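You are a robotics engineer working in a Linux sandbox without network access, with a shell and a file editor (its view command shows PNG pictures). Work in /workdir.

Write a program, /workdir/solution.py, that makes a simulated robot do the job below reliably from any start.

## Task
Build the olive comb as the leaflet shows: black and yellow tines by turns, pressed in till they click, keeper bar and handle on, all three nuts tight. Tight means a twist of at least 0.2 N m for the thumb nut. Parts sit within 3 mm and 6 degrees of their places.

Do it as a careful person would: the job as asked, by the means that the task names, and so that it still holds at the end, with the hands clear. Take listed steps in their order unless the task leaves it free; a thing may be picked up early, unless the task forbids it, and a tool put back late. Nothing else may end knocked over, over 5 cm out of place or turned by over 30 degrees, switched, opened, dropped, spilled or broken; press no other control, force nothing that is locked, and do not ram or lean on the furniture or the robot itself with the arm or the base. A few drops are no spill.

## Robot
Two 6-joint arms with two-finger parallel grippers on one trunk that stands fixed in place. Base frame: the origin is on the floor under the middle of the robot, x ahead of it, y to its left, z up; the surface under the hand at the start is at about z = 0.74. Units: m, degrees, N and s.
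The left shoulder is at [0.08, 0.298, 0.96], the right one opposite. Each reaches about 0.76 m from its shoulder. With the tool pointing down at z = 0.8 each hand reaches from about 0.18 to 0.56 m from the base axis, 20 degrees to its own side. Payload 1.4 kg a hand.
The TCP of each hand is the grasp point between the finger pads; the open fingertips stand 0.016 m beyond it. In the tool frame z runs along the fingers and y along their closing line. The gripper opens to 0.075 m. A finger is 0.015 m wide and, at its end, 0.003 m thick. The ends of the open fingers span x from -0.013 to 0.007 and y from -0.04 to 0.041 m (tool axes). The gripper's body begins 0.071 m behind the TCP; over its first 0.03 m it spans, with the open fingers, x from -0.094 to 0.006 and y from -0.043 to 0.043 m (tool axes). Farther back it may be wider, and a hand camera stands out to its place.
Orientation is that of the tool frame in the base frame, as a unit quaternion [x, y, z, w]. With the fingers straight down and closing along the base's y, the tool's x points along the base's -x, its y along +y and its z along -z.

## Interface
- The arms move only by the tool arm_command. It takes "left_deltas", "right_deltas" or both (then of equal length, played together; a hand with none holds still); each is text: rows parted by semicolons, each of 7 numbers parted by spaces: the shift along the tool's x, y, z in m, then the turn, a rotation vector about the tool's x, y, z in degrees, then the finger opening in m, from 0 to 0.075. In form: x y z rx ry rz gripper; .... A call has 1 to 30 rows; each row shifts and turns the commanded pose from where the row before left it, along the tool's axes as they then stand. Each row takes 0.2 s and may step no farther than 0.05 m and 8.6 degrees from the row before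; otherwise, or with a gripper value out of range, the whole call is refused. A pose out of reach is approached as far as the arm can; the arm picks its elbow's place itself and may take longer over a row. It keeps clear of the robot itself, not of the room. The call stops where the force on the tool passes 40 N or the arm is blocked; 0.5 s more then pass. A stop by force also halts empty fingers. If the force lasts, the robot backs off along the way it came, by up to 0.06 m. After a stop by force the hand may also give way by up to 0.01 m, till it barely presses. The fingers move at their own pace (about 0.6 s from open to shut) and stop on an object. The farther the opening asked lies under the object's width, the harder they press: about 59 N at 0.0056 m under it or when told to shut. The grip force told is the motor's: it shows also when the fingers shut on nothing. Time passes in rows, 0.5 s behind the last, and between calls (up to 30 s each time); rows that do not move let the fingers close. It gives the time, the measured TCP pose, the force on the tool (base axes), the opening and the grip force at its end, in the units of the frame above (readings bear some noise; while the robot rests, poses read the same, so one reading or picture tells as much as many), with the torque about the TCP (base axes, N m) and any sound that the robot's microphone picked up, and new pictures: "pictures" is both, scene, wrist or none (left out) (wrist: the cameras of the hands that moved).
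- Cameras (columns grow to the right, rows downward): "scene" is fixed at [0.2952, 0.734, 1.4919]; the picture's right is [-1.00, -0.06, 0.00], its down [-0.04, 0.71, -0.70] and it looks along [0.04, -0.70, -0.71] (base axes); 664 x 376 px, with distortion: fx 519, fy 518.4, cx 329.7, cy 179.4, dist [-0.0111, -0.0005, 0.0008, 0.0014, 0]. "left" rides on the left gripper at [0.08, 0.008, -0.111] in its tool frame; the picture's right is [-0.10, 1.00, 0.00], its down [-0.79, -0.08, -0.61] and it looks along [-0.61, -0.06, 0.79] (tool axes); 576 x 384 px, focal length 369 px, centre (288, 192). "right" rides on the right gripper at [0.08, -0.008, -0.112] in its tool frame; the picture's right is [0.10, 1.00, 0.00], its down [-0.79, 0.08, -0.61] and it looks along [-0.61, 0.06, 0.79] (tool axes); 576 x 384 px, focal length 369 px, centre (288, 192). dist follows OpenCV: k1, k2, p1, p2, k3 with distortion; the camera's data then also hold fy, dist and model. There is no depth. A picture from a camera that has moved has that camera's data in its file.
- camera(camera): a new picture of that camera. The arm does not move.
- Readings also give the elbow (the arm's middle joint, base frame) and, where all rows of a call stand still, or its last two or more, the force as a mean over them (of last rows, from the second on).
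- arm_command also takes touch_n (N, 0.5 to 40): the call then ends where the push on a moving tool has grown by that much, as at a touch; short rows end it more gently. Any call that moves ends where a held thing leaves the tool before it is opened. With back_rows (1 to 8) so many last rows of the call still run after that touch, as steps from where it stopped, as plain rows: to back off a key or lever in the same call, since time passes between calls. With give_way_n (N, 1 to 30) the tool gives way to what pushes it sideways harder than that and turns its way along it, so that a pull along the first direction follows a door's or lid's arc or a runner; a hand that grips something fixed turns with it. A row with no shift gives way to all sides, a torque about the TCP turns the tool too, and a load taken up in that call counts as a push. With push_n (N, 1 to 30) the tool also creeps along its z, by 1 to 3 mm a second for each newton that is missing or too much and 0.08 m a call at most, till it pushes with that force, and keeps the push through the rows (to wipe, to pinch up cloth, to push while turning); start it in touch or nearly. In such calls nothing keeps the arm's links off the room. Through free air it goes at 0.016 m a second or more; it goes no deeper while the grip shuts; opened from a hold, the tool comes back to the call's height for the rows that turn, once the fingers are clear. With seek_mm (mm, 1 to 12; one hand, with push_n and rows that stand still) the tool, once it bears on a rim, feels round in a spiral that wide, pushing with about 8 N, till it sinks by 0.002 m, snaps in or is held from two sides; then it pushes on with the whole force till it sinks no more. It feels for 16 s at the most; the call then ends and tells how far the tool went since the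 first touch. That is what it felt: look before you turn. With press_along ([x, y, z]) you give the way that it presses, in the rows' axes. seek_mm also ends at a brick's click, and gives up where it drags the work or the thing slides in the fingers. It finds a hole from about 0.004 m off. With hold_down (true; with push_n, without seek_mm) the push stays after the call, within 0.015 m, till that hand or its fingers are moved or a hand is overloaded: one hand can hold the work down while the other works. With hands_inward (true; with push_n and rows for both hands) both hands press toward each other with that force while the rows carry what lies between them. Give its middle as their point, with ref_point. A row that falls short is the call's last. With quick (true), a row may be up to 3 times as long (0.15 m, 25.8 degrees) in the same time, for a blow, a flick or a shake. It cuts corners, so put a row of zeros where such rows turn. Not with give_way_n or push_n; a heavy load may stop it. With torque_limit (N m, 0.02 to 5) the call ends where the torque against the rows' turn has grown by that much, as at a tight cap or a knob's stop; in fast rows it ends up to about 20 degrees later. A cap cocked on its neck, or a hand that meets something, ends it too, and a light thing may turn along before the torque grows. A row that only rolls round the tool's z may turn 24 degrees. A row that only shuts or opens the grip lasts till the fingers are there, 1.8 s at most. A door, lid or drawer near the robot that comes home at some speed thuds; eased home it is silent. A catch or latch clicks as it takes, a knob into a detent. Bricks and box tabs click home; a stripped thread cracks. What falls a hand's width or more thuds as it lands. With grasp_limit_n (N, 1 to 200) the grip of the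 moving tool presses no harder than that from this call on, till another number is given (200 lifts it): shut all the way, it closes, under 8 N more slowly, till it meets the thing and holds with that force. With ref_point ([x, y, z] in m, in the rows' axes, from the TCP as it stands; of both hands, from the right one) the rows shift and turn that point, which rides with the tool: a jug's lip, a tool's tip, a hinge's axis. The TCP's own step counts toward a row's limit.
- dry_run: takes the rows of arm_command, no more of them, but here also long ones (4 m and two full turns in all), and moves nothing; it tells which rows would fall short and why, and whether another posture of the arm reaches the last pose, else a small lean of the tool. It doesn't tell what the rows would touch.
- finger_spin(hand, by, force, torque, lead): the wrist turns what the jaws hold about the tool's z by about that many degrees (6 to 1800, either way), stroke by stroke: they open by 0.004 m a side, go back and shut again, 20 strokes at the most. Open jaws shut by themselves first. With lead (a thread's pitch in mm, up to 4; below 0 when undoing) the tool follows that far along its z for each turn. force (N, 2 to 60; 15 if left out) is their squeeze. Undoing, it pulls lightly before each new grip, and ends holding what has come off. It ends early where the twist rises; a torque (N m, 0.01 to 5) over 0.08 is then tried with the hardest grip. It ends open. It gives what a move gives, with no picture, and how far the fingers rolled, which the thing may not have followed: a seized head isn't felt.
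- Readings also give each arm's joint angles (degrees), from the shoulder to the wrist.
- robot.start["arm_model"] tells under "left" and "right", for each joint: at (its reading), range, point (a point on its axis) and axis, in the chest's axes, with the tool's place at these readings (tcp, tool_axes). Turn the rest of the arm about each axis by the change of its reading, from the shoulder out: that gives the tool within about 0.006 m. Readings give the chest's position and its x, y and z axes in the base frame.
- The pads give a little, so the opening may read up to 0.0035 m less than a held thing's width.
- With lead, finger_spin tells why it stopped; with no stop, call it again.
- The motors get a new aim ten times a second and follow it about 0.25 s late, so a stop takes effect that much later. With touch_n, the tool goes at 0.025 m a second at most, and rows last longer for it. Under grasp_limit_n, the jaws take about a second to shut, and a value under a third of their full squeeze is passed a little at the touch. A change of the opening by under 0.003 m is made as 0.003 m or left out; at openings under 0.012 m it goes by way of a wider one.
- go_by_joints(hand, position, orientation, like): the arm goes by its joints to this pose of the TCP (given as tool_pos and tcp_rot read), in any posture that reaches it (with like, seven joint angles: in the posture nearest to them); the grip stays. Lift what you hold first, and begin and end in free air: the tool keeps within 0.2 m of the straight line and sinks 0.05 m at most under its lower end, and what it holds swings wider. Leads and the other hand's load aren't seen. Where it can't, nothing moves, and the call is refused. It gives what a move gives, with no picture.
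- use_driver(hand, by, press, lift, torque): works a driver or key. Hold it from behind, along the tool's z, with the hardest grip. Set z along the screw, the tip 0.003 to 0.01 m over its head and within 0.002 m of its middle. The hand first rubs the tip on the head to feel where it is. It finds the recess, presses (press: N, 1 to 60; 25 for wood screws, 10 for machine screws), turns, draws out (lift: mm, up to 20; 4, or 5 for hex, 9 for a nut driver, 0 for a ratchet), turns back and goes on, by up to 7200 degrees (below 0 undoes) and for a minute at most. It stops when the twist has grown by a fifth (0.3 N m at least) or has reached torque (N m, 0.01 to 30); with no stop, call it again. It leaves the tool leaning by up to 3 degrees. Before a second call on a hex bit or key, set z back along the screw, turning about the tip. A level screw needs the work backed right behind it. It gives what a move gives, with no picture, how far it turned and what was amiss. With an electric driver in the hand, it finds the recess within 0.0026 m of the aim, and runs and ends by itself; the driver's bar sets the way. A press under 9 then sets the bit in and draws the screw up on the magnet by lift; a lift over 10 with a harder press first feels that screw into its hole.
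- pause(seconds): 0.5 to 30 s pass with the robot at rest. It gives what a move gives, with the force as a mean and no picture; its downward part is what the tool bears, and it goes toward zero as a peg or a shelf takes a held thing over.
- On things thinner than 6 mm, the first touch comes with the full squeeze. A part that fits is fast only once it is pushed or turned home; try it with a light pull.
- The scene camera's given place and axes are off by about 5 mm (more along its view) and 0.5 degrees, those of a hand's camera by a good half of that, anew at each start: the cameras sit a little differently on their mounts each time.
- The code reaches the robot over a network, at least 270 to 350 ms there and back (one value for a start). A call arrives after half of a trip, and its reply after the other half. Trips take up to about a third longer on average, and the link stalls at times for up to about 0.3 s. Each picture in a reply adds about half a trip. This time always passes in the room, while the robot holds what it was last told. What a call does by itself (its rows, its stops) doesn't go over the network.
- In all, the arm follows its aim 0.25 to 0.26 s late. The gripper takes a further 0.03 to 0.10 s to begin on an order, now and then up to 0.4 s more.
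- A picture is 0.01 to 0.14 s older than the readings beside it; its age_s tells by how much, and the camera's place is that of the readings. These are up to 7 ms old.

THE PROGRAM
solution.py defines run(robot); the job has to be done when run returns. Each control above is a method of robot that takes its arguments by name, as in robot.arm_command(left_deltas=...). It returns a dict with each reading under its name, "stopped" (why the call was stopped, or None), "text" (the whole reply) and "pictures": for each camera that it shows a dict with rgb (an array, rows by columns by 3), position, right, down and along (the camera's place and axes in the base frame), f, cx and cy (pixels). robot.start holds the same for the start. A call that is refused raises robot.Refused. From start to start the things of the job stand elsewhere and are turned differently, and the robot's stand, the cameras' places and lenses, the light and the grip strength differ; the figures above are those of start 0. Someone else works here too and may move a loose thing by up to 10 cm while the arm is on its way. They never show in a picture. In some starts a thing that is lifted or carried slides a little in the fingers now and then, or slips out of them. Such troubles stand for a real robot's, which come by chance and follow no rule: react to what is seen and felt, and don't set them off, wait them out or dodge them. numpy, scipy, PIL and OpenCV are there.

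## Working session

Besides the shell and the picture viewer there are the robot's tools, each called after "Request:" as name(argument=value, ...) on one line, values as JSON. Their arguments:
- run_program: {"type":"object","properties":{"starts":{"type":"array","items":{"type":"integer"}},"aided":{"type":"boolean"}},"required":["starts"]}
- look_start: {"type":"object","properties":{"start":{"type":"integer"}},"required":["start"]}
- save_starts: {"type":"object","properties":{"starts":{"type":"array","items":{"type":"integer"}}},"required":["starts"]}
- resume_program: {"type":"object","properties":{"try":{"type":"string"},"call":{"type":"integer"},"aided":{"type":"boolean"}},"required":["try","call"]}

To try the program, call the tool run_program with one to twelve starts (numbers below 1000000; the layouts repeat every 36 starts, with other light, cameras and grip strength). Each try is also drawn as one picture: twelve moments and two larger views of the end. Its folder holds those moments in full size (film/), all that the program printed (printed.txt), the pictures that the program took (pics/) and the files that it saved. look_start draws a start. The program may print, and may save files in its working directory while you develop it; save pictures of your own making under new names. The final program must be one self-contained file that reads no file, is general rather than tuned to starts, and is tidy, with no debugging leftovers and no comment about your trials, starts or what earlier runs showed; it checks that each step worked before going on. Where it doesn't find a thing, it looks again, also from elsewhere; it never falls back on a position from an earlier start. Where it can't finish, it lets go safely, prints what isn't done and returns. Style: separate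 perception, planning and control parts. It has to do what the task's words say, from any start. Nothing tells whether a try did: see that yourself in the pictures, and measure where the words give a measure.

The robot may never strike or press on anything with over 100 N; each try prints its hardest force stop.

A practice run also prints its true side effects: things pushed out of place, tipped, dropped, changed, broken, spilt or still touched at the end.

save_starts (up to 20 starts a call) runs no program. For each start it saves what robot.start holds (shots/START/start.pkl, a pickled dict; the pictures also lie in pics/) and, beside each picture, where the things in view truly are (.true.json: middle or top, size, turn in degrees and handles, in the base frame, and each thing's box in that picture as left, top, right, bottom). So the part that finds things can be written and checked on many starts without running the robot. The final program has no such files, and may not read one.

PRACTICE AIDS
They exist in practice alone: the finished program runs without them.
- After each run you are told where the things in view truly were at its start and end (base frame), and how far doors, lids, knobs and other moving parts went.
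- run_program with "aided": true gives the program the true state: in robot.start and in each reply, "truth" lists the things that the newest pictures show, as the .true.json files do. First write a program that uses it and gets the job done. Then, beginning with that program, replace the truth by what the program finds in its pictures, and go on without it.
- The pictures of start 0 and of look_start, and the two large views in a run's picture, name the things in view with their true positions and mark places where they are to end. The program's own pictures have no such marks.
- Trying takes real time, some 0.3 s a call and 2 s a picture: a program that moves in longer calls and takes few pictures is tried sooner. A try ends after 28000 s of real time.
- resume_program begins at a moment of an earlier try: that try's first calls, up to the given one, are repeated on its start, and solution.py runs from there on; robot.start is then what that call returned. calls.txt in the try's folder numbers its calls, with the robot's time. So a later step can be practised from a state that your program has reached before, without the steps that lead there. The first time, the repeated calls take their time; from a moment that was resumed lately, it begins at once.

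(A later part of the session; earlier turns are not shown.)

```bash
cd /workdir && cat src/a_geometry.py src/b_shapes.py
```

```text
"""Build the olive comb: yellow tines, black tines, keeper bar, two nuts, handle, last nut.

The file has five parts.
  Models      poses, the arm's kinematics and the shapes of the parts
  Perception  fits the shapes to the pictures, and calibrates the arms as it does so
  Planning    grasps, places on the table and collision-free paths
  Control     rows for the arms, with the joints' friction taken out
  Job         the leaflet's steps, each of them checked
Poses are 4 x 4 matrices. Lengths are metres, but the drawings of the shapes are in millimetres.
"""
import copy
import functools
import itertools
from dataclasses import dataclass

import cv2
import numpy as np
from scipy.ndimage import gaussian_filter1d
from scipy.spatial.transform import Rotation

MM = 1e-3
DEG = np.pi / 180
TABLE_Z = 0.74
SIDES = ("left", "right")
OTHER = {"left": "right", "right": "left"}


class Trouble(Exception):
    """A step did not work out."""


# =============================================================================================
# Models: poses
# =============================================================================================

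def pose(rotation=np.eye(3), position=(0, 0, 0)):
    out = np.eye(4)
    out[:3, :3], out[:3, 3] = rotation, position
    return out


def shift(x=0.0, y=0.0, z=0.0):
    return pose(position=(x, y, z))


def turn(x=0.0, y=0.0, z=0.0):
    """The pose that a rotation vector stands for."""
    return pose(cv2.Rodrigues(np.array([x, y, z], float))[0])


def nudge(six):
    """The pose of a shift and a rotation vector."""
    return shift(*six[:3]) @ turn(*six[3:])


def rotation_vector(frame):
    return Rotation.from_matrix(frame[..., :3, :3]).as_rotvec()


def inverse(frame):
    return np.linalg.inv(frame)


def apply(frame, points):
    """Points (n x 3) as one pose, or each of a stack of poses, moves them."""
    return points @ np.swapaxes(frame[..., :3, :3], -1, -2) + frame[..., None, :3, 3]


def length(vectors):
    return np.linalg.norm(vectors, axis=-1)


def unit(vectors):
    return vectors / np.maximum(length(vectors), 1e-12)[..., None]


def wrap(angle, period=2 * np.pi):
    return (angle + period / 2) % period - period / 2


def on_table(x, y, yaw):
    """One pose, or a stack of poses, flat on the table."""
    x, y, yaw = np.broadcast_arrays(x, y, yaw)
    out = np.zeros(x.shape + (4, 4)) + shift(z=TABLE_Z)
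    out[..., 0, 0] = out[..., 1, 1] = np.cos(yaw)
    out[..., 1, 0], out[..., 0, 1] = np.sin(yaw), -np.sin(yaw)
    out[..., 0, 3], out[..., 1, 3] = x, y
    return out


def yaw_of(frame):
    return np.arctan2(frame[..., 1, 0], frame[..., 0, 0])


def tilt_of(frame):
    return np.arccos(np.clip(frame[..., 2, 2], -1, 1))


def between(start, end, shares):
    """Poses along the straight way from one pose to another."""
    spin = rotation_vector(inverse(start) @ end)
    way = end[:3, 3] - start[:3, 3]
    return np.array([shift(*(way * s)) @ start @ turn(*(spin * s)) for s in shares])


def hinge_twists(points, axes):
    """The twists (6 x n: velocity at the origin, spin) of unit turns about lines."""
    return np.c_[np.cross(points, axes), axes].T


def frame_twists(frame):
    """The twists (6 x 6) of unit shifts along, and unit turns about, a frame's axes."""
    shifts = np.vstack([frame[:3, :3], np.zeros((3, 3))])
    return np.hstack([shifts, hinge_twists(frame[:3, 3], frame[:3, :3].T)])


def from_axes(axes, position):
    """The pose with the proper rotation that is nearest to three rounded axes."""
    u, _, vt = np.linalg.svd(np.transpose(axes))
    return pose(u @ vt, position)


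# =============================================================================================
# Models: the arm
# =============================================================================================

ARM_BASE = {"left": shift(0.06, 0.3, 0.96), "right": shift(0.06, -0.3, 0.96)}
READING_SIGNS = {"left": np.array([-1, 1, 1, 1, 1, 1]), "right": np.array([1, 1, 1, 1, -1, -1])}
READING_ZEROS = np.array([0, 0, 90, 90, 90, 0])
JOINT_LOW = np.array([-120, -60, -88, -178, -88, -118]) * DEG
JOINT_HIGH = np.array([120, 118, 85, -2, 88, 118]) * DEG
JOINT_AXES = np.array([[0, 0, 1], [0, 1, 0], [0, 1, 0], [0, 1, 0], [1, 0, 0], [0, 0, 1.0]])
LINKS = np.array([[0, 0, 0], [20, 0, 0], [0, 0, 264], [245, 0, 60], [0, 0, -74], [0, 0, 0]]) * MM
FINGERS_DOWN = turn(y=np.pi)
WRIST_TO_TOOL = FINGERS_DOWN @ shift(0.044, 0, 0.1663)
CAMERA_MOUNT = {
    "left": from_axes([[-0.0974, 0.9953, 0], [-0.7872, -0.077, -0.6119], [-0.609, -0.0597, 0.791]],
                      (0.0802, 0.0081, -0.1118)),
    "right": from_axes([[0.0974, 0.9953, 0], [-0.7872, 0.077, -0.6119], [-0.609, 0.0597, 0.791]],
                       (0.0802, -0.0081, -0.1118)),
}


def link_frames(joints):
    """The frames after each joint, and then the tool's, from the arm's base."""
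    frames = [np.eye(4)]
    for link, axis, angle in zip(LINKS, JOINT_AXES, joints):
        frames.append(frames[-1] @ pose(cv2.Rodrigues(axis * angle)[0], link))
    return np.array(frames[1:] + [frames[-1] @ WRIST_TO_TOOL])


def joint_twists(frames):
    axes = np.einsum("nij,nj->ni", frames[:6, :3, :3], JOINT_AXES)
    return hinge_twists(frames[:6, :3, 3], axes)


def solve_joints(tools):
    """Joint angles for tool poses (from the arm's base), and the reach that is left over."""
    wrist = tools @ inverse(WRIST_TO_TOOL)
    x, y, z = np.moveaxis(wrist[..., :3, 3], -1, 0)
    swing = np.arctan2(y, x)
    rest = on_table(0, 0, -swing)[..., :3, :3] @ wrist[..., :3, :3]
    pitch = np.arctan2(rest[..., 0, 2], rest[..., 2, 2])
    sway = -np.arcsin(np.clip(rest[..., 1, 2], -1, 1))
    roll = np.arctan2(rest[..., 1, 0], rest[..., 1, 1])
    ahead = np.hypot(x, y) - LINKS[1, 0] - LINKS[4, 2] * np.sin(pitch)
    up = z - LINKS[4, 2] * np.cos(pitch)
    upper, fore, span = length(LINKS[2]), length(LINKS[3]), np.hypot(ahead, up)
    bend = np.arccos(np.clip((span**2 - upper**2 - fore**2) / (2 * upper * fore), -1, 1))
    shoulder = np.arctan2(ahead, up) - np.arctan2(fore * np.sin(bend), upper + fore * np.cos(bend))
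    elbow = bend - np.arctan2(LINKS[3, 0], LINKS[3, 2])
    joints = np.stack([swing, shoulder, elbow, pitch - shoulder - elbow, sway, roll], -1)
    return joints, upper + fore - span


def sag_loads(joints):
    """Roughly the torques (N m) of the arm's own weight on shoulder and elbow."""
    shoulder, elbow = joints[..., 1], joints[..., 2]
    on_elbow = 4.2 * np.cos(shoulder + elbow - 0.24)
    return np.stack([7.2 * np.sin(shoulder) + on_elbow, on_elbow], -1)


def leaning(heading, lean, cant=0.0):
    """The tool's orientation when it points down, and ahead by `lean` towards `heading`.

    The closing line stays level, unless `cant` turns the tool about its own x axis.
    """
    return turn(z=heading) @ turn(y=-lean) @ FINGERS_DOWN @ turn(x=cant)


# =============================================================================================
# Models: the shapes of the parts
# =============================================================================================

ORANGE, GREEN, YELLOW, BLACK, METAL, WOOD, BRIGHT, DARK, CREASE = range(9)
PLAIN = -1                      # hides what lies behind it, but its own edges are not used

SOCKET_TOP = 24 * MM
SOCKET_X = np.arange(-5, 6) * 20 * MM
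RACK_TOP = 16 * MM
TINE_PEG = 11 * MM              # a tine's origin is under its collar, above the peg
TINE_HEIGHT = {BLACK: 88 * MM, YELLOW: 66 * MM}
RACK_SLOTS = {BLACK: [shift((i - 2.5) * 36 * MM, 24 * MM, RACK_TOP) for i in range(6)],
              YELLOW: [shift((i - 2) * 36 * MM, -24 * MM, RACK_TOP) for i in range(5)]}
BAR_SEAT = shift(z=28 * MM)
HANDLE_HOLE = 68 * MM           # from the handle's middle, along its y
HANDLE_SEAT = shift(y=-62 * MM - HANDLE_HOLE)
NUT_HEIGHT = 17 * MM


@dataclass(frozen=True)
class Stud:
    """A stud in the head's frame: its place, its top and the face that its nut bears on."""
    x: float
    y: float
    top: float
    seat: float


BAR_STUDS = (Stud(143 * MM, 0, 53 * MM, 40 * MM), Stud(-143 * MM, 0, 53 * MM, 40 * MM))
HANDLE_STUD = Stud(0, -62 * MM, 31.5 * MM, 19 * MM)


class Solid:
    """A convex body between two polygons that have as many corners."""

    def __init__(self, low, high, look):
        low, high = np.array(low, float) * MM, np.array(high, float) * MM
        n = len(low)
        this = np.arange(n)
        after = (this + 1) % n
        self.look = look
        self.corners = np.vstack([low, high])
        self.middle = self.corners.mean(0)
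        normals = np.vstack([np.cross(high[after] - low, high - low[after]),
                             np.cross(low, low[after]).sum(0), np.cross(high, high[after]).sum(0)])
        faces = np.vstack([(low + low[after] + high + high[after]) / 4, low.mean(0), high.mean(0)])
        self.normals = unit(normals) * np.sign(((faces - self.middle) * normals).sum(1))[:, None]
        self.offsets = (self.normals * faces).sum(1)
        self.starts = np.vstack([low, low, high])
        self.ends = np.vstack([high, low[after], high[after]])
        self.face_a = self.normals[np.tile(this, 3)]
        self.face_b = self.normals[np.r_[(this - 1) % n, [n] * n, [n + 1] * n]]


class Loop:
    """A closed line on a face; `look` says how its inside differs from its outside."""

    def __init__(self, points, look, facing=1):
        self.look = look
        self.starts = np.array(points, float) * MM
        self.ends = np.roll(self.starts, -1, 0)
        self.middle = self.starts.mean(0)
        self.face_a = np.tile([0.0, 0.0, facing], (len(self.starts), 1))
        self.face_b = -self.face_a


class Shape:
    """Solids and loops, and probes: points that should (+) or should not (-) show a colour."""

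    def __init__(self, solids, loops=(), probes=()):
        parts = [*solids, *loops]
        counts = [len(part.starts) for part in parts]
        self.solids = solids
        self.probes = [(np.array(points, float) * MM, look, w) for points, look, w in probes]
        self.starts = np.vstack([part.starts for part in parts])
        self.ends = np.vstack([part.ends for part in parts])
        self.face_a = np.vstack([part.face_a for part in parts])
        self.face_b = np.vstack([part.face_b for part in parts])
        self.middles = np.repeat([part.middle for part in parts], counts, 0)
        self.looks = np.repeat([part.look for part in parts], counts)
        self.is_loop = np.repeat([isinstance(part, Loop) for part in parts], counts)
        self.corners = np.vstack([solid.corners for solid in solids])
        self.normals = np.vstack([solid.normals for solid in solids])
        self.offsets = np.concatenate([solid.offsets for solid in solids])
        self.first_faces = np.cumsum([0] + [len(solid.offsets) for solid in solids[:-1]])
        self.solid_looks = np.array([solid.look for solid in solids])
        self.centre = (self.corners.min(0) + self.corners.max(0)) / 2
        self.radius = length(self.corners - self.centre).max()

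    def cloud(self):
        """Points along all edges, a few millimetres apart."""
        points = np.vstack([np.linspace(a, b, int(length(b - a) / (5 * MM)) + 2)
                            for a, b in zip(self.starts, self.ends)])
        return points[np.unique(np.floor(points / (4 * MM)), axis=0, return_index=True)[1]]

    def distance(self, points):
        """How far points lie outside the shape, at least; below zero inside it."""
        beyond = points @ self.normals.T - self.offsets
        return np.maximum.reduceat(beyond, self.first_faces, -1).min(-1)

    def cast(self, eye, points):
        """The share of the way from the eye to each point at which it meets the shape, and the
        look of what it meets."""
        shares, looks = np.full(len(points), np.inf), np.full(len(points), PLAIN)
        near = length(np.cross(unit(points - eye), self.centre - eye)) < self.radius
        if near.any():
            slope = (points[near] - eye) @ self.normals.T + 1e-15
            crossing = (self.offsets - self.normals @ eye) / slope
            enter = np.maximum.reduceat(np.where(slope < 0, crossing, 0), self.first_faces, 1)
            leave = np.minimum.reduceat(np.where(slope > 0, crossing, 9), self.first_faces, 1)
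            enter[enter >= leave] = np.inf
            shares[near], looks[near] = enter.min(1), self.solid_looks[enter.argmin(1)]
        return shares, looks

    def outline(self, eye, spacing):
        """Points on silhouettes and facing loops, an angle apart: places, outward ways, edges."""
        sight = eye - self.starts
        front_a, front_b = (sight * self.face_a).sum(1) > 0, (sight * self.face_b).sum(1) > 0
        edges = np.flatnonzero((front_a != front_b) & (self.looks != PLAIN)
                               & (front_a | ~self.is_loop))
        angles = length(unit(sight[edges]) - unit(eye - self.ends[edges]))
        passed = np.r_[0, np.cumsum(angles)]
        marks = np.arange(spacing / 2, passed[-1], spacing)
        index = np.searchsorted(passed, marks) - 1
        edges, share = edges[index], (marks - passed[index]) / angles[index]
        along = self.ends[edges] - self.starts[edges]
        points = self.starts[edges] + share[:, None] * along
        outward = unit(np.cross(along, points - eye))
        outward *= np.sign(((points - self.middles[edges]) * outward).sum(1))[:, None]
        return points, outward, edges


def level(corners, z):
    return [(x, y, z) for x, y in corners]


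def rectangle(x0, x1, y0, y1, z):
    return level([(x0, y0), (x1, y0), (x1, y1), (x0, y1)], z)


def circle(x, y, z, radius):
    angles = np.arange(12) * 30 * DEG
    radius = radius * 1.015         # as wide, on average, as the true circle
    return level(zip(x + radius * np.cos(angles), y + radius * np.sin(angles)), z)


def box(x0, x1, y0, y1, z0, z1, look=PLAIN):
    return Solid(rectangle(x0, x1, y0, y1, z0), rectangle(x0, x1, y0, y1, z1), look)


def cone(x, y, z0, z1, r0, r1, look=PLAIN):
    return Solid(circle(x, y, z0, r0), circle(x, y, z1, r1), look)


def grid(xs, ys, zs):
    return list(itertools.product(xs, ys, zs))


def head_shape():
    """The origin is on the table under the middle socket; the neck points along -y."""
    web = [(-50.6, -17), (50.6, -17), (16, -60), (-16, -60)]
    solids = [box(-159.3, 159.3, -17, 17, 0.8, 11.2, ORANGE),
              box(-16, 16, -85.8, -17, 0.8, 7, ORANGE),
              Solid(level(web, 0.8), level(web, 5.7), ORANGE)]
    loops = []
    for s in (1, -1):
        solids += [box(s * 127.4, s * 158.5, -12.4, 12.4, 11, 27.7, ORANGE),
                   box(s * 11, s * 16, -85.8, -17, 7, 16, ORANGE)]
        loops += [Loop(rectangle(s * 127.4, s * 158.5, -12.4, 12.4, 27.7), CREASE),
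                  Loop(rectangle(s * 11, s * 16, -85.8, -19, 16), CREASE)]
    for stud in (*BAR_STUDS, HANDLE_STUD):
        solids.append(cone(stud.x / MM, stud.y / MM, 7, stud.top / MM, 3, 3))
    for x in SOCKET_X / MM:
        solids.append(cone(x, 0, 11, 24, 9.1, 9.1, ORANGE))
        loops += [Loop(circle(x, 0, 24, 9.1), CREASE), Loop(circle(x, 0, 22.4, 4.1), DARK)]
    along = np.linspace(-150, 150, 11)
    inside = grid(along, (-9, 9), [8]) + grid((-11, 11), (-30, -45, -60, -76), [7])
    around = (grid(along, [36], [8]) + grid((-150, -110, -70, 70, 110, 150), [-36], [8])
              + grid((-178, 178), (-9, 9), [8]) + grid((-34, 34), [-76], [7]))
    return Shape(solids, loops, [(inside, ORANGE, 1), (around, ORANGE, -1)])


def rack_shape():
    inside = grid(np.linspace(-100, 100, 6), (-38, 0, 38), [16])
    around = grid((-90, -30, 30, 90), (-68, 68), [8]) + grid((-130, 130), (-30, 0, 30), [8])
    return Shape([box(-112, 112, -48, 48, 0, 16)],
                 [Loop(rectangle(-112.1, 112.1, -48.1, 48.1, 16), CREASE)],
                 [(inside, WOOD, 1), (around, WOOD, -1)])


def tine_shape(colour):
    top = TINE_HEIGHT[colour] / MM
    solids = [cone(0, 0, -TINE_PEG / MM, 0, 3.8, 3.8, colour), cone(0, 0, 0, 4.3, 7.6, 7.6, colour),
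              cone(0, 0, 4.3, top - 22, 4.7, 4.7, colour),
              cone(0, 0, top - 22, top, 4.7, 2.3, colour)]
    return Shape(solids, [], [(grid([0], [0], np.linspace(3, top - 10, 6)), colour, 0.25)])


def bar_shape():
    holes = [(x, 6) for x in SOCKET_X / MM] + [(stud.x / MM, 3.7) for stud in BAR_STUDS]
    loops = [Loop(rectangle(-160, 160, -12, 12, 12), BRIGHT)]
    loops += [Loop(circle(x, 0, 12, radius), DARK) for x, radius in holes]
    inside = (grid((-154, -132, -116, 116, 132, 154), (-5, 5), [12])
              + grid(range(-90, 91, 20), (-7, 7), [12]))
    around = grid(np.linspace(-150, 150, 9), (-28, 28), [8]) + grid((-172, 172), (-6, 0, 6), [10])
    return Shape([box(-160, 160, -12, 12, 0, 12)], loops,
                 [(inside, METAL, 1), (around, METAL, -1)])


def handle_shape():
    section = [(-8.5, 0), (8.5, 0), (12.5, 4), (12.5, 22), (8.5, 26), (-8.5, 26), (-12.5, 22),
               (-12.5, 4)]
    grip = Solid([(x, -90.2, z) for x, z in section], [(x, 36.5, z) for x, z in section], WOOD)
    loops = [Loop(rectangle(-10, 10, 26, 92, 19.1), BRIGHT),
             Loop(circle(0, HANDLE_HOLE / MM, 19.1, 3.55), DARK)]
    along = np.linspace(-82, 28, 6)
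    around = grid((-29, 29), along, [13]) + grid((-5, 5), (-110, 56), [13])
    return Shape([grip, box(-10, 10, 36, 92, 7, 19.1)], loops,
                 [(grid((-5, 5), along, [13]), WOOD, 0.7), (around, WOOD, -0.9),
                  (grid((-4, 4), (48, 58, 82), [19]), METAL, 0.3),
                  (grid((-24, 24), (58, 82), [13]), METAL, -0.3)])


def nut_shape():
    return Shape([cone(0, 0, 0, 4.7, 6, 6), cone(0, 0, 4.7, 17, 13.1, 13.1, GREEN)],
                 [Loop(circle(0, 0, 17, 3.1), DARK)],
                 [(circle(0, 0, 12, 8), GREEN, 1), (circle(0, 0, 11, 25), GREEN, -2)])


@functools.lru_cache(maxsize=None)
def hand_shape(gap_mm):
    """Fingers, gripper body, wrist motor and camera, in the tool's frame."""
    solids = [box(-94, 6, -43, 43, -101, -70), cone(-44, 0, -175, -101, 34, 34),
              box(66, 94, -22, 22, -128, -96), box(-10, 70, -12, 12, -122, -108)]
    sections = [(16, -6.5, 3), (-12, -28, 7.5), (-40, -54, 19), (-56, -88, 25), (-70, -88, 28)]
    for s in (1, -1):
        rings = [rectangle(back, 6.3, s * gap_mm / 2, s * (gap_mm / 2 + thick), z)
                 for z, back, thick in sections]
        solids += [Solid(a, b, PLAIN) for a, b in zip(rings, rings[1:])]
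    return Shape(solids)


# A finger's outline as its own camera sees it, from the outer flank over the tip to the back edge;
# y counts from the pad.
FINGER_OUTLINE = np.array([[6.47, 24.6, -54], [6.08, 7.47, -11.91], [6.2, 2.55, 15.32],
                           [4.77, 0.26, 15.9], [-7.64, -0.37, 12.4], [-47.34, 1.99, -32.43]]) * MM

TINES = {f"{word} tine {i + 1}": colour for word, colour in (("yellow", YELLOW), ("black", BLACK))
         for i in range(len(RACK_SLOTS[colour]))}
NUTS = ("nut 1", "nut 2", "nut 3")
SHAPES = {"head": head_shape(), "rack": rack_shape(), "bar": bar_shape(), "handle": handle_shape(),
          **{name: nut_shape() for name in NUTS},
          **{name: tine_shape(colour) for name, colour in TINES.items()}}
```

```bash
cd /workdir && cat src/c_perception.py
```

```text
# =============================================================================================
# Perception: pictures
# =============================================================================================

def ramp(values, low, high):
    return np.clip((values - low) / (high - low), 0, 1)


def sample(image, pixels):
    """The image at a two-dimensional array of pixel places."""
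    pixels = pixels.astype(np.float32)
    return cv2.remap(image, pixels[..., 0], pixels[..., 1], cv2.INTER_LINEAR,
                     borderMode=cv2.BORDER_REPLICATE)


class View:
    """One picture, with a map for each look and a mask of what the camera's own hand hides."""

    def __init__(self, camera, picture):
        self.camera = camera
        self.focal = np.array([picture["f"], picture.get("fy", picture["f"])])
        self.centre = np.array([picture["cx"], picture["cy"]]) - 0.5
        rgb = np.asarray(picture["rgb"], np.float32)
        if picture.get("dist") is not None:
            lens = np.c_[np.diag([*self.focal, 1])[:, :2], [*self.centre, 1]]
            rgb = cv2.undistort(rgb, lens, np.asarray(picture["dist"], float))
        self.rgb = cv2.GaussianBlur(rgb, (0, 0), 0.6)
        self.hidden = np.zeros(rgb.shape[:2], np.uint8)
        self.colour = self.maps = None

    def pixels(self, points):
        """Where points, given in the camera's frame, show."""
        return points[..., :2] / np.maximum(points[..., 2:], 1e-3) * self.focal + self.centre

    def lookup(self, image, pixels, outside=0):
        """The image at the nearest pixels, and `outside` near and beyond its rim."""
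        size = np.array(image.shape[1::-1])
        inside = ((pixels > 2) & (pixels < size - 3)).all(-1)
        index = np.clip(pixels + 0.5, 0, size - 1).astype(int)
        return np.where(inside, image[index[..., 1], index[..., 0]], outside)

    def shows(self, pixels):
        return self.lookup(self.hidden, pixels, 1) == 0

    def hide_fingers(self, mount, gap):
        outline = np.vstack([[0.006, 0.033, -0.075], FINGER_OUTLINE, [-0.075, 0.002, -0.065]])
        mask = np.zeros_like(self.hidden)
        for s in (1, -1):
            finger = apply(inverse(mount), (outline + [0, gap / 2, 0]) * [1, s, 1])
            cv2.fillPoly(mask, [self.pixels(finger).round().astype(np.int32)], 1)
        mask[int(0.78 * len(mask)):] = 1
        self.hidden = cv2.dilate(mask, np.ones((7, 7), np.uint8))

    def classify(self, eye):
        """Balance the colours on the table's top, and work out the map of each look."""
        spots = np.array(grid(np.arange(0.3, 0.75, 0.01), np.arange(-0.55, 0.45, 0.01), [TABLE_Z]))
        pixels = self.pixels(apply(inverse(eye), spots))
        pixels = pixels[self.shows(pixels)].astype(int)
        seen = self.rgb[pixels[:, 1], pixels[:, 0]]
        if len(seen) < 100:
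            seen = self.rgb[::6, ::6].reshape(-1, 3)
        pale = (seen.max(1) > 85) & (seen.max(1) < 248) & (seen.min(1) > 0.5 * seen.max(1))
        self.colour = self.rgb / np.maximum(np.median(seen[pale] if pale.any() else seen, 0), 1)
        red, green, blue = cv2.split(self.colour)
        total, top = red + green + blue + 0.15, self.colour.max(2)
        redness, yellowness = (red - green) / total, (green - blue) / total
        self.maps = {
            ORANGE: ramp(redness, 0.08, 0.28),
            GREEN: ramp(-redness, 0.03, 0.17),
            YELLOW: ramp(yellowness, 0.14, 0.3) * ramp(redness, 0.2, 0.12),
            BLACK: ramp(top, 0.75, 0.3),
            METAL: ramp(-yellowness, 0.01, 0.04) * ramp(top, 0.6, 0.85),
            WOOD: ramp(redness + yellowness, 0.02, 0.12) * ramp(redness, 0.22, 0.14),
            BRIGHT: ramp(blue, 0, 2),
            DARK: ramp(top, 1.5, 0),
            CREASE: total / 3,
        }

    def find_edges(self, pixels, normals, looks, reach):
        """How far along its normal each expected edge shows, and whether it does at all."""
        steps = np.arange(-reach.max() - 2, reach.max() + 2.01, 0.5)
        lines = pixels[:, None] + normals[:, None] * steps[:, None]
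        profile = np.zeros(lines.shape[:2])
        for look in np.unique(looks):
            profile[looks == look] = sample(self.maps[look], lines[looks == look])
        fall = -7 * gaussian_filter1d(profile, 2, axis=1, order=1, mode="nearest")
        fall[looks == CREASE] = abs(fall[looks == CREASE])
        fall *= ((fall >= np.roll(fall, 1, 1)) & (fall > np.roll(fall, -1, 1))
                 & (abs(steps) <= reach[:, None]) & self.shows(lines))
        best = (fall / (1 + (steps / reach[:, None])**2)).argmax(1)
        found = fall[np.arange(len(best)), best] > 0.15

        fine = np.arange(-2.5, 2.51, 0.25)
        places = steps[best][:, None] + fine
        colours = sample(self.colour, pixels[:, None] + normals[:, None] * places[..., None])
        contrast = colours[:, -3:].mean(1) - colours[:, :3].mean(1)
        slope = np.clip(np.diff((colours * contrast[:, None]).sum(2), axis=1), 0, None)**2 + 1e-12
        return (slope * (places[:, 1:] - 0.125)).sum(1) / slope.sum(1), found

    def colour_score(self, eye, probes, poses):
        """How well the colours agree with a thing's probes, for each of its possible poses."""
        in_camera = (inverse(eye) @ poses).astype(np.float32)
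        score = np.zeros(len(poses))
        for points, look, weight in probes:
            pixels = self.pixels(apply(in_camera, points.astype(np.float32)))
            doubt = 0.3 if weight > 0 else 0.1
            image = np.where(self.hidden, doubt, self.maps[look])
            score += weight * self.lookup(image, pixels, doubt).mean(1)
        return score / sum(weight for _, _, weight in probes if weight > 0)


def fit_mount(side, shots):
    """The camera's pose on its hand, from the outline of the fingers in (view, gap) pairs."""
    counts = [14, 8, 3, 5, 14]
    piece = np.repeat(np.arange(len(counts)), counts)
    share = np.concatenate([(np.arange(n) + 1.5) / (n + 2) for n in counts])[:, None]
    greys = [view.rgb.mean(2) for view, _ in shots]

    def outline(error, view, gap):
        to_camera = inverse(CAMERA_MOUNT[side] @ nudge(error))
        pixels, normals = [], []
        for s in (1, -1):
            corners = view.pixels(apply(to_camera, (FINGER_OUTLINE + [0, gap / 2, 0]) * [1, s, 1]))
            along = np.diff(corners, axis=0)[piece]
            pixels.append(corners[piece] + share * along)
            normals.append(s * unit(along[:, ::-1] * [-1, 1]))
        return np.vstack(pixels), np.vstack(normals)

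    def contrast(error):
        total = 0.0
        for (view, gap), grey in zip(shots, greys):
            pixels, normals = outline(error, view, gap)
            inside, outside = sample(grey, np.array([pixels - 3 * normals, pixels + 3 * normals]))
            total += np.clip(outside - inside, -50, 50).sum()
        return total

    across = np.arange(-7, 7.1, 1.0)
    error = max((np.r_[np.array(offset) * MM, 0, 0, 0]
                 for offset in grid(across, across, range(-9, 10, 3))), key=contrast)
    prior = np.diag(1 / np.array([4 * MM] * 3 + [0.25 * DEG] * 3)**2)
    for reach in (6, 5, 4, 3, 3, 3):
        steps = np.arange(-reach, reach + 0.01, 0.25)
        stiffness, pull = prior.copy(), -prior @ error
        for (view, gap), grey in zip(shots, greys):
            pixels, normals = outline(error, view, gap)
            rise = np.diff(sample(grey, pixels[:, None] + normals[:, None] * steps[:, None]))
            crest = np.clip(rise - rise.max(1, keepdims=True) / 2, 0, None) + 1e-9
            miss = crest @ (steps[1:] - 0.125) / crest.sum(1)
            weight = (rise.max(1) > 3) / (1 + (4 * miss / reach)**2)**2
            slopes = np.array([((outline(error + step, view, gap)[0] - pixels) * normals).sum(1)
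                               for step in np.eye(6) * 1e-5]) / 1e-5
            stiffness += (slopes * weight) @ slopes.T
            pull += (slopes * weight) @ miss
        error = error + np.linalg.solve(stiffness, pull)
    return CAMERA_MOUNT[side] @ nudge(error)


# =============================================================================================
# Perception: what is where
# =============================================================================================

def spread(across, up, tilt, yaw):
    """Standard deviations of a pose, given in millimetres and degrees."""
    return np.array([across * MM, across * MM, up * MM, tilt * DEG, tilt * DEG, yaw * DEG])


# What an arm's readings may be off by: its base, its joints' zeros, its sag, its tool, and a rest
# that holds only near the present posture.
BASE, ZEROS, SAG, TOOL, LOCAL = (slice(a, b) for a, b in itertools.pairwise((0, 6, 12, 14, 20, 26)))
LOCAL_SPREAD = spread(0.7, 0.7, 0.15, 0.15)
ARM_SPREAD = np.r_[spread(12, 6, 1, 0.3), np.array([0.5, 1, 1, 3.5, 2.5, 3]) * DEG,
                   0.1 * DEG, 0.1 * DEG, spread(1.5, 1.5, 0.3, 0.3), LOCAL_SPREAD]


@dataclass
class Edges:
    """Expected edge points, each in the frame of the thing that owns it."""
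    owners: np.ndarray
    points: np.ndarray
    outward: np.ndarray
    looks: np.ndarray


@dataclass
class Match:
    """How many of a thing's edge points were in view, and how many of them showed."""
    expected: int = 0
    shown: int = 0

    def __add__(self, other):
        return Match(self.expected + other.expected, self.shown + other.shown)

    @property
    def share(self):
        return self.shown / max(self.expected, 1)


class World:
    """A Kalman filter over the poses of the things and the errors of arms and cameras.

    A thing's pose counts from its parent: a hand, another thing, or None for the room.
    """

    def __init__(self, scene_picture):
        self.parent, self.place, self.block = {}, {}, {}
        self.errors = {side: np.zeros(len(ARM_SPREAD)) for side in SIDES}
        self.mount = dict(CAMERA_MOUNT)
        self.joints, self.gap = {}, {}
        size = 0
        for name in (*SIDES, "scene", *SHAPES):
            self.block[name] = size + np.arange(len(ARM_SPREAD) if name in SIDES else 6)
            size += len(self.block[name])
        self.covariance = np.zeros((size, size))
        for side in SIDES:
            self.loosen(side, ARM_SPREAD)
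        axes = [scene_picture[key] for key in ("right", "down", "along")]
        self.put("scene", from_axes(axes, scene_picture["position"]), spread(5, 10, 0.5, 0.5))

    def fork(self):
        """A copy to try things on."""
        return copy.deepcopy(self)

    def adopt(self, other):
        self.__dict__.update(other.fork().__dict__)

    # ---- things

    def things(self):
        return [name for name in SHAPES if name in self.place]

    def family(self, name):
        """The thing, or hand, and all that rides on it."""
        riders = [other for other in self.things() if self.parent[other] == name]
        return [name] + [member for rider in riders for member in self.family(rider)]

    def put(self, name, place, deviations=np.zeros(6), parent=None):
        self.parent[name], self.place[name] = parent, place
        self.covariance[self.block[name]] = self.covariance[:, self.block[name]] = 0
        self.loosen(name, deviations)

    def loosen(self, name, deviations):
        block = self.block[name]
        self.covariance[block, block] += deviations**2

    def forget(self, name):
        for member in self.family(name):
            self.place.pop(member, None)
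            self.parent.pop(member, None)

    def pose(self, name):
        """The pose of a thing, or of a hand's tool, in the room."""
        if name is None:
            return np.eye(4)
        if name in SIDES:
            return self.arm_frames(name, self.joints[name])[-1]
        return self.pose(self.parent[name]) @ self.place[name]

    def relative(self, name, frame):
        return inverse(self.pose(frame)) @ self.pose(name)

    def shape(self, name):
        return hand_shape(round(self.gap[name] / MM)) if name in SIDES else SHAPES[name]

    def eye(self, camera):
        return self.pose(camera) @ self.mount.get(camera, np.eye(4))

    # ---- arms

    def read_arm(self, side, joints, gap):
        """Take an arm's new reading; the farther it has moved, the less its local error holds."""
        moved = length(joints - self.joints.get(side, joints))
        self.joints[side], self.gap[side] = joints, gap
        keep = 0.99 * np.exp(-moved / 0.6)
        block = self.block[side][LOCAL]
        self.errors[side][LOCAL] *= keep
        self.covariance[block] *= keep
        self.covariance[:, block] *= keep
        self.covariance[block, block] += (1 - keep**2) * LOCAL_SPREAD**2

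    def joint_errors(self, side, joints):
        out = np.zeros_like(joints) + self.errors[side][ZEROS]
        out[..., 1:3] += self.errors[side][SAG] * sag_loads(joints)
        return out

    def arm_frames(self, side, joints):
        """Where the links and the tool truly are when the joints read like this."""
        errors = self.errors[side]
        frames = link_frames(joints + self.joint_errors(side, joints))
        frames[-1] = frames[-1] @ nudge(errors[TOOL] + errors[LOCAL])
        return ARM_BASE[side] @ nudge(errors[BASE]) @ frames

    def joints_for(self, side, tools):
        """The readings at which the tool truly has these poses, and the reach left over."""
        errors = self.errors[side]
        joints, spare = solve_joints(inverse(ARM_BASE[side] @ nudge(errors[BASE])) @ tools
                                     @ inverse(nudge(errors[TOOL] + errors[LOCAL])))
        return joints - self.joint_errors(side, joints - errors[ZEROS]), spare

    # ---- filtering

    def twists(self, name):
        """How a thing or hand moves in the room with each entry of the state (6 x n)."""
        if name is None:
            return np.zeros((6, len(self.covariance)))
        if name not in SIDES:
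            out = self.twists(self.parent[name])
            out[:, self.block[name]] = frame_twists(self.pose(name))
            return out
        frames = self.arm_frames(name, self.joints[name])
        hinges, tool = joint_twists(frames), frame_twists(frames[-1])
        out = self.twists(None)
        out[:, self.block[name]] = np.hstack([
            frame_twists(ARM_BASE[name] @ shift(*self.errors[name][:3])), hinges,
            hinges[:, 1:3] * sag_loads(self.joints[name]), tool, tool])
        return out

    def correct(self, change):
        for side in SIDES:
            self.errors[side] = self.errors[side] + change[self.block[side]]
        for name in self.place:
            self.place[name] = self.place[name] @ nudge(change[self.block[name]])

    def expected_edges(self, view, names):
        """The edge points of these things that nothing hides from the view."""
        eye = self.eye(view.camera)
        spacing = (2.5 if view.camera == "scene" else 4) / view.focal[0]
        parts = []
        for name in names:
            frame, shape = self.pose(name), SHAPES[name]
            points, outward, edges = shape.outline((inverse(frame) @ eye)[:3, 3], spacing)
            parts.append((np.full(len(points), name), points, outward, shape.looks[edges],
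                          shape.is_loop[edges], apply(frame, points), outward @ frame[:3, :3].T))
        columns = [np.concatenate(column) for column in zip(*parts)]
        keep = view.shows(view.pixels(apply(inverse(eye), columns[5])))
        owners, points, outward, looks, is_loop, spots, ways = (c[keep] for c in columns)
        keep = np.ones(len(spots), bool)
        distance = length(spots - eye[:3, 3])
        bodies = [(name, inverse(self.pose(name))) for name in (*self.things(), *SIDES)
                  if name != view.camera]
        for pixels in (0.3, 2.5):
            aside = pixels * distance / view.focal[0]
            beside = spots + ways * aside[:, None]
            for name, to_body in bodies:
                share, look = self.shape(name).cast((to_body @ eye)[:3, 3], apply(to_body, beside))
                allowed = np.where(is_loop & (owners == name), 5 * MM + 2 * aside, MM + aside)
                keep &= (1 - share) * distance < allowed
                dark_on_dark = (looks == BLACK) & (name in SIDES)
                keep &= np.isinf(share) | ~((look == looks) | dark_on_dark)
        return Edges(owners[keep], points[keep], outward[keep], looks[keep])

    def project(self, view, edges):
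        """The edges' pixels and normals, and how the state moves them along these normals."""
        eye = self.eye(view.camera)
        spots, ways = np.zeros_like(edges.points), np.zeros_like(edges.points)
        groups = [(str(name), edges.owners == name) for name in np.unique(edges.owners)]
        for name, own in groups:
            frame = self.pose(name)
            spots[own] = apply(frame, edges.points[own])
            ways[own] = edges.outward[own] @ frame[:3, :3].T
        seen = apply(inverse(eye), spots)
        normals = unit((ways @ eye[:3, :3])[:, :2])
        pulls = np.c_[normals, -(normals * seen[:, :2]).sum(1) / seen[:, 2]]
        pulls = (pulls * view.focal[0] / seen[:, 2:]) @ eye[:3, :3].T
        wrenches = np.c_[pulls, np.cross(spots, pulls)]
        slopes, of_camera = np.zeros((len(spots), len(self.covariance))), self.twists(view.camera)
        for name, own in groups:
            slopes[own] = wrenches[own] @ (self.twists(name) - of_camera)
        return view.pixels(seen), normals, slopes

    def absorb(self, slopes, misses, weights, so_far):
        """One step of the iterated update. Returns the whole change and the covariance after it."""
        weighted = slopes.T * weights
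        after = np.linalg.solve(np.eye(len(so_far)) + self.covariance @ (weighted @ slopes),
                                self.covariance)
        total = after @ (weighted @ (misses + slopes @ so_far))
        self.correct(total - so_far)
        return total, (after + after.T) / 2

    def fit(self, view, names, like=None):
        """Update the state from the edges of these things. Returns a Match for each of them.

        With `like`, another world, the search for the edges begins where that one has them.
        """
        matches = {name: Match() for name in names}
        change = np.zeros(len(self.covariance))
        edges = (like or self).expected_edges(view, names)
        if len(edges.points) < 8:
            return matches
        if like:
            goal = like.project(view, edges)[0]
            for _ in range(3):
                pixels, normals, slopes = self.project(view, edges)
                change, _ = self.absorb(slopes, ((goal - pixels) * normals).sum(1),
                                        np.full(len(goal), 0.3 / len(goal)), change)
        pixels, normals, slopes = self.project(view, edges)
        doubt = np.sqrt(((slopes @ self.covariance) * slopes).sum(1).clip(0))
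        widest = np.clip(3 * doubt, 3, 6 if view.camera == "scene" else 16)
        for stage, share in enumerate((1, 0.75, 0.5, 0.3, 0.15, 0)):
            if stage == 3:
                edges, old = self.expected_edges(view, names), edges
                if len(edges.points) < 8:
                    return matches
                of_thing = {name: widest[old.owners == name].max(initial=3) for name in names}
                widest = np.array([of_thing[name] for name in edges.owners])
                pixels, normals, slopes = self.project(view, edges)
            reach = 2 + (widest - 2) * share
            offsets, found = view.find_edges(pixels, normals, edges.looks, reach)
            goal = pixels + normals * offsets[:, None]
            for softness in (0.7, 0.4, 0.3):
                misses = ((goal - pixels) * normals).sum(1)
                weights = found / (1 + (misses / (softness * reach))**2)**2 / (0.6 * reach)**2
                change, after = self.absorb(slopes, misses, weights, change)
                pixels, normals, slopes = self.project(view, edges)
        self.covariance = after
        shown = found & (abs(((goal - pixels) * normals).sum(1)) < 1.2)
        for name in names:
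            own = edges.owners == name
            matches[name] = Match(int(own.sum()), int(shown[own].sum()))
        return matches


# =============================================================================================
# Perception: finding things
# =============================================================================================

WORK_AREA = ((0.15, 0.9), (-0.8, 0.65))
JUST_FOUND = spread(15, 0.1, 0.02, 6)


def probes_of(world, name):
    """The colour probes of a thing and its riders, in the thing's frame."""
    return [(apply(world.relative(member, name), points), look, weight)
            for member in world.family(name) for points, look, weight in SHAPES[member].probes]


def likely_poses(world, view, name, area, lying=np.eye(4), count=3):
    """The poses on the table, within an area, at which the colours speak for the thing."""
    eye, probes = world.eye(view.camera), probes_of(world, name)
    points, look, _ = probes[0]
    step = 4 * MM if name in TINES else 8 * MM
    middle = apply(lying, points).mean(0)
    spots = np.array(grid(np.arange(*area[0], step), np.arange(*area[1], step),
                          [TABLE_Z + middle[2]]))
    strength = view.lookup(cv2.dilate(np.maximum(view.maps[look], 0.45 * view.hidden),
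                                      np.ones((5, 5))), view.pixels(apply(inverse(eye), spots)))
    order = np.argsort(-strength)[:2500]
    spots = spots[order[strength[order] > 0.4]]
    if not len(spots):
        return []
    yaw_step = (360 if name in NUTS else 6) * DEG
    about_middle = shift(-middle[0], -middle[1]) @ lying

    def score(places):
        return view.colour_score(eye, probes, on_table(*places.T) @ about_middle)

    places = np.array([(x, y, yaw) for x, y, _ in spots for yaw in np.arange(0, 6.28, yaw_step)])
    scores = score(places)
    steps = np.array(grid(*[np.linspace(-1, 1, 5)] * 3)) * [step, step, yaw_step % (2 * np.pi)]
    found = []
    while len(found) < count and scores.max() > 0.25:
        best = places[scores.argmax()]
        scores[(length(places[:, :2] - best[:2]) < 25 * MM)
               & (abs(wrap(places[:, 2] - best[2])) < 30 * DEG)] = -1
        for scale in (1, 0.4):
            near = score(best + scale * steps)
            best = best + scale * steps[near >= near.max() - 0.01].mean(0)
        found.append((near.max(), on_table(*best) @ about_middle))
    return sorted(found, key=lambda item: -item[0])
```

```bash
cd /workdir && cat solution.py && cat dev/data.py dev/t_scene.py tab.py mont.py && cat dev/e2.py && ls runs/005_start0 runs/005_start0/pics | head -40
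```

```text
import numpy as np, pickle, cv2
from scipy.spatial.transform import Rotation as Rot
np.set_printoptions(precision=4,suppress=True,linewidth=170)
PTS=np.array([[0,0,0],[.02,0,0],[.02,0,.264],[.265,0,.324],[.3045,0,.25],[.265,0,.2147]])
AXES=np.array([[0,0,1],[0,1,0],[0,1,0],[0,1,0],[1,0,0],[0,0,1.]])
TCP=np.array([.221,0,.0837]); DOWN=np.diag([-1.,1,-1])
BASE={'left':np.array([.06,.3,.96]),'right':np.array([.06,-.3,.96])}
SIGN={'left':np.array([-1,1,1,1,1,1]),'right':np.array([1,1,1,1,-1,-1])}
REF=np.array([0,0,90,90,90,0.])
def rv(v): return cv2.Rodrigues(np.asarray(v,float))[0]
def lg(R): return Rot.from_matrix(R).as_rotvec()
def myq(side,j): return np.radians((np.delete(j,2)-REF)*SIGN[side])
def fk(side,q,full=False):
    R=np.eye(3);t=BASE[side].copy();P=[];A=[]
    for p,a,x in zip(PTS,AXES,q):
        P.append(R@p+t);A.append(R@a)
        R=R@rv(a*x);t=P[-1]-R@p
    if full: return R@TCP+t,R@DOWN,np.array(P),np.array(A)
    return R@TCP+t,R@DOWN
def ori(yaw,pitch=0,roll=0):
    return rv([0,0,np.radians(yaw)])@rv([0,-np.radians(pitch),0])@rv([0,0,np.radians(roll)])@DOWN
class Rec:
    def __init__(s,robot):
        s.robot=robot;s.last=robot.start;s.log=[('start',{},robot.start)]
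        s.cmd={h:s.pose(h) for h in BASE};s.g={h:.075 for h in BASE}
    def pose(s,h,r=None):
        r=r or s.last
        return np.array(r[h+'_tool_pos']),Rot.from_quat(r[h+'_tcp_rot']).as_matrix()
    def call(s,name,**kw):
        r=getattr(s.robot,name)(**kw);s.log.append((name,kw,r))
        if 'left_tool_pos' in r: s.last=r
        return r
    def save(s): pickle.dump(s.log,open('log.pkl','wb'))
    def rows(s,h,p,R,g=None,step=.03,still=0,frm=None):
        p0,R0=frm or s.cmd[h]
        if g is not None: s.g[h]=g
        w=lg(R0.T@R);n=int(max(1,np.ceil(np.linalg.norm(p-p0)/step),np.ceil(np.degrees(np.linalg.norm(w))/8)))
        out=[]
        for i in range(n):
            Ri=R0@rv(w*i/n);out.append([*(Ri.T@(p-p0)/n),*np.degrees(w/n),s.g[h]])
        out+=[[0]*6+[s.g[h]]]*still
        return '; '.join(' '.join('%.6f'%x for x in r) for r in out)
    def go(s,h,p,R,g=None,step=.03,still=0,frm=None,**kw):
        p=np.array(p,float)
        r=s.call('arm_command',**{h+'_deltas':s.rows(h,p,R,g,step,still,frm)},**kw)
        s.cmd[h]=(p,R);pm,Rm=s.pose(h)
        print(len(s.log)-1,h,'t%.1f'%r['time'],'aim',p,'err mm',((pm-p)*1e3).round(1),'deg',np.degrees(lg(Rm@R.T)).round(1),'F',r[h+'_contact_force'],'gap',r[h+'_finger_gap'],r['stopped'] or '')
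        return r
LIM=np.radians([[-140,140],[-88,118],[-88,85],[-178,-2],[-88,88],[-118,118]])
def ik(side,p,R):
    W=p-BASE[side]-R@np.array([.044,0,.1663]);q1=np.arctan2(W[1],W[0])
    pit,q5,q6=Rot.from_matrix(rv([0,0,-q1])@R@DOWN).as_euler('YXZ')
    r=np.hypot(W[0],W[1])-.02+.074*np.sin(pit);z=W[2]+.074*np.cos(pit)
    a,b=.264,np.hypot(.245,.06);c=(r*r+z*z-a*a-b*b)/(2*a*b)
    if abs(c)>.985: return None
    e=np.arccos(c);q2=np.arctan2(r,z)-np.arctan2(b*np.sin(e),a+b*np.cos(e));q3=e-np.arctan2(.245,.06)
    q=np.array([q1,q2,q3,pit-q2-q3,q5,q6])
    if np.any(q<LIM[:,0]+.03) or np.any(q>LIM[:,1]-.03): return None
    return q
def run(robot):
    b=Rec(robot);rng=np.random.default_rng(1);out=[]
    import builtins,io,sys;sys.stdout=open('out.txt','w')
    Q={h:ik(h,*b.cmd[h]) for h in BASE}
    def seq(h,qs,g=None,**kw):
        if g is not None: b.g[h]=g
        rows=[];p0,R0=b.cmd[h]
        for q in qs:
            p,R=fk(h,q);rows.append([*(R0.T@(p-p0)),*np.degrees(lg(R0.T@R)),b.g[h]]);p0,R0=p,R
        t0=b.last['time']
        r=b.call('arm_command',**{h+'_deltas':'; '.join(' '.join('%.6f'%x for x in r) for r in rows)},**kw);b.cmd[h]=(p0,R0);Q[h]=qs[-1]
        pm,Rm=b.pose(h);return (pm-p0)*1e3,np.degrees(myq(h,r[h+'_joint angles'])-qs[-1]),round(r['time']-t0,1),r[h+'_contact_force']
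    def line(h,q):
        n=int(min(30,max(3,abs(q-Q[h]).max()/.05)));return [Q[h]+(q-Q[h])*(i+1)/n for i in range(n)]
    try:
        for h,poses in [('right',[([.42,-.3,.85],ori(0,0)),([.58,-.2,.85],ori(10,30)),([.3,-.2,.85],ori(20,0))]),('left',[([.42,.3,.9],ori(0,0)),([.55,.2,.9],ori(-10,30))])]:
            for p,R in poses:
                q=ik(h,np.array(p),R);print(h,p,'arrive',*seq(h,line(h,q)))
                for s in (1,-1):
                    print(' from',s,*seq(h,[q+s*np.radians(a)*np.array([1,1,-1,1,1,1]) for a in (2,2,2,1.5,1,.6,.3,.1,0)]))
                    print('   rest',*seq(h,[q,q]))
                    print('   dith',*seq(h,[q+s*(-1)**k*np.radians(a)*np.array([1,1,-1,1,1,1]) for k,a in enumerate(np.linspace(.8,0,16))]))
        seq('left',line('left',ik('left',np.array([.36,.03,.87]),ori(-45,0))),g=.01)
        for p,R in [([.33,-.03,.85],ori(45,35)),([.31,-.05,.88],ori(45,45)),([.36,-.06,.88],ori(75,40)),([.28,-.08,.93],ori(45,45))]:
            q=ik('right',np.array(p),R)
            if q is not None: seq('right',line('right',q),pictures='wrist');print(b.last['text'][:200])
    finally: b.save();sys.stdout.close();sys.stdout=sys.__stdout__
import pickle,glob,numpy as np,cv2,sys
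sys.path.insert(0,'/workdir')
from mont import mont
def load(run):
    return pickle.load(open(glob.glob(f'/workdir/runs/{run}/log.pkl')[0],'rb'))
def pics(run):
    L=load(run);out=[]
    for i,(n,kw,r) in enumerate(L):
        for c,p in (r.get('pictures') or {}).items():
            if c!='scene': out.append((i,c,p,r))
    return out
def lab(rgb,s):
    a=np.ascontiguousarray(rgb[...,::-1]);cv2.putText(a,str(s),(3,25),0,.9,(255,0,255),2);return a
from data import *
from sol import *
import tab,os,time
os.chdir('..')
def true_pose(t):
    a=t['yaw']*DEG;T=on_table(*t['centre'][:2],a)
    return T@shift(y=.035) if t['name']=='comb head' else T
def addrack(w,T):
    w.put('rack',T,JUST_FOUND)
    for c in (BLACK,YELLOW):
        for n,s in zip([n for n in TINES if TINES[n]==c],RACK_SLOTS[c]): w.put(n,s,parent='rack')
def mk(d):
    w=World(d['pictures']['scene'])
    for h in SIDES: w.read_arm(h,(np.delete(d[h+'_joint angles'],2)-READING_ZEROS)*READING_SIGNS[h]*DEG,.075)
    return w
if __name__=='__main__':
  for i in eval(sys.argv[1]):
    d=pickle.load(open(f'shots/{i}/start.pkl','rb'));w=mk(d);T=tab.truth(i);t0=time.time()
    v=View('scene',d['pictures']['scene']);v.classify(w.eye('scene'));s=f'{i:2d}'
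    for name,tn in [('head','comb head'),('rack','long tine'),('bar','keeper bar'),('handle','comb handle'),('nut 1','thumb nut')]:
        w1=w.fork();tt=[true_pose(t) for t in T if t['name']==tn]
        if name=='rack': addrack(w1,np.eye(4));tt=[on_table(*np.mean([t[:2,3] for t in tt],0),yaw_of(tt[0]))@shift(y=-.024)]
        else: w1.put(name,np.eye(4))
        s+=' |'+name[:3]
        for sc,P in likely_poses(w1,v,name,WORK_AREA,count=4 if 'nut' in name else 2)[:4 if 'nut' in name else 1]:
            w2=w1.fork();w2.put(name,P,JUST_FOUND);m=sum(w2.fit(v,w2.family(name)).values(),Match())
            s+=' %.2f %d/%d e%d'%(sc,m.shown,m.expected,min([length(t[:3,3]-w2.pose(name)[:3,3])*1e3 for t in tt]))
    print(s,'%.1fs'%(time.time()-t0))
import json,pickle,numpy as np
def truth(i):
    T=[]
    for c in ['scene','left','right']:
        for t in json.load(open(f'shots/{i}/pics/000_{c}.true.json'))['things']:
            if not any(t['name']==u['name'] and np.allclose(t.get('centre',0),u.get('centre',0),atol=.002) for u in T): T.append(t)
    return T
if __name__=='__main__':
  names=set()
  for i in range(36):
    T=truth(i); d=pickle.load(open(f'shots/{i}/start.pkl','rb'))
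    s=f'{i:2d} '
    for n in ['comb head','keeper bar','comb handle']:
        t=[t for t in T if t['name']==n]
        s+= ('%.2f,%.2f,%4d'%(*t[0]['centre'][:2],t[0]['yaw']) if t else '-').ljust(17)
    L=[t for t in T if 'tine' in t['name']]
    if L: s+='rack %d %.2f,%.2f,%4d '%(len(L),*np.mean([t['centre'][:2] for t in L],0),L[0]['yaw'])
    s+=' nuts '+' '.join('%.2f,%.2f'%tuple(t['centre'][:2]) for t in T if 'nut' in t['name'])
    s+=' z%.3f'%T[0]['foot_top_z'][0]+' ch%.3f'%d['chest position'][2]
    print(s)
    for t in T: names.add((t['name'],tuple(t.get('size',()))))
  print(names)
import sys,cv2,numpy as np,glob,os
def mont(files,out,cols=3,s=1.0):
    ims=[]
    for f in files:
        a=cv2.imread(f) if isinstance(f,str) else f
        a=cv2.resize(a,None,fx=s,fy=s,interpolation=cv2.INTER_CUBIC if s>1 else cv2.INTER_AREA)
        if isinstance(f,str): cv2.putText(a,os.path.basename(f)[:-4],(3,14),0,.5,(255,0,255),1)
        ims.append(a)
    H=max(a.shape[0] for a in ims);W=max(a.shape[1] for a in ims);cols=min(cols,len(ims))
    g=np.zeros((H*((len(ims)+cols-1)//cols),W*cols,3),np.uint8)
    for i,a in enumerate(ims): g[i//cols*H:i//cols*H+a.shape[0],i%cols*W:i%cols*W+a.shape[1]]=a
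    cv2.imwrite(out,g)
if __name__=='__main__':
    d=glob.glob(f'runs/{int(sys.argv[1]):03d}_*')[0]
    fs=[f for n in sys.argv[4:] for f in sorted(glob.glob(f'{d}/pics/{n}*.png'))]
    mont(fs,'v/a.png',int(sys.argv[2]),float(sys.argv[3]))
def run(robot):
    b=Rec(robot);rng=np.random.default_rng(int(abs(robot.start['left_tool_pos'][1])*1e4))
    park={'left':([.25,.5,.97],ori(45,10)),'right':([.25,-.5,.97],ori(-45,10))}
    try:
        for h in park: r=b.go(h,*park[h],pictures='both')
        T=r['truth']+robot.start['truth']
        def views(h,name,n,zs,spread,yw=80):
            ts=[t for t in T if t['name']==name]
            if not ts: return
            poses=[]
            for k in range(2000):
                t=ts[rng.integers(len(ts))];c=np.array(t['centre']);a=np.radians(t['yaw']+(90 if 'handle' in name else 0))
                p=c+np.array([np.cos(a),np.sin(a),0])*rng.uniform(-spread,spread);p[2]=rng.uniform(*zs)
                az=np.degrees(np.arctan2(*(p-BASE[h])[1::-1]))
                R=ori(az,rng.choice([0,0,15,30]),rng.uniform(-yw,yw))
                d=R@np.array([-.45,0,1]);p=p-d*(p[2]-c[2]-.03)/-d[2]*np.array([1,1,0])
                if ik(h,p,R) is not None: poses.append((np.arctan2(-R[1,0],-R[0,0]),p,R))
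                if len(poses)==n: break
            for i,(_,p,R) in enumerate(sorted(poses,key=lambda x:x[0])):
                for p1,R1 in [b.cmd[h],(p,R)]:
                    b.go(h,[p1[0],p1[1],max(p1[2],.89)],R1)
                b.go(h,p,R,still=2,pictures='wrist')
        def home(h):
            p1,R1=b.cmd[h];b.go(h,[p1[0],p1[1],max(p1[2],.89)],R1);b.go(h,*park[h])
        views('left','long tine',9,(.875,.92),0.)
        views('left','comb head',9,(.875,.89),.1)
        home('left')
        views('right','comb head',7,(.83,.88),.1)
        views('right','keeper bar',6,(.79,.9),.1)
        views('right','comb handle',6,(.80,.85),.06)
        views('right','thumb nut',3,(.79,.82),.0)
        home('right')
        for h in park:
            for g in [.05,.025,0.012,0]: b.go(h,*park[h],g=g,still=3,pictures='wrist')
    finally: b.save()
runs/005_start0:
calls.txt
film
film.png
log.pkl
pics
printed.txt
solution.py

runs/005_start0/pics:
000_left.json
000_left.png
000_right.json
000_right.png
000_scene.json
000_scene.png
001_left.json
001_left.png
001_scene.json
001_scene.png
002_right.json
002_right.png
002_scene.json
002_scene.png
006_left.json
006_left.png
009_left.json
009_left.png
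013_left.json
013_left.png
017_left.json
017_left.png
021_left.json
021_left.png
025_left.json
025_left.png
028_left.json
028_left.png
032_left.json
032_left.png
```

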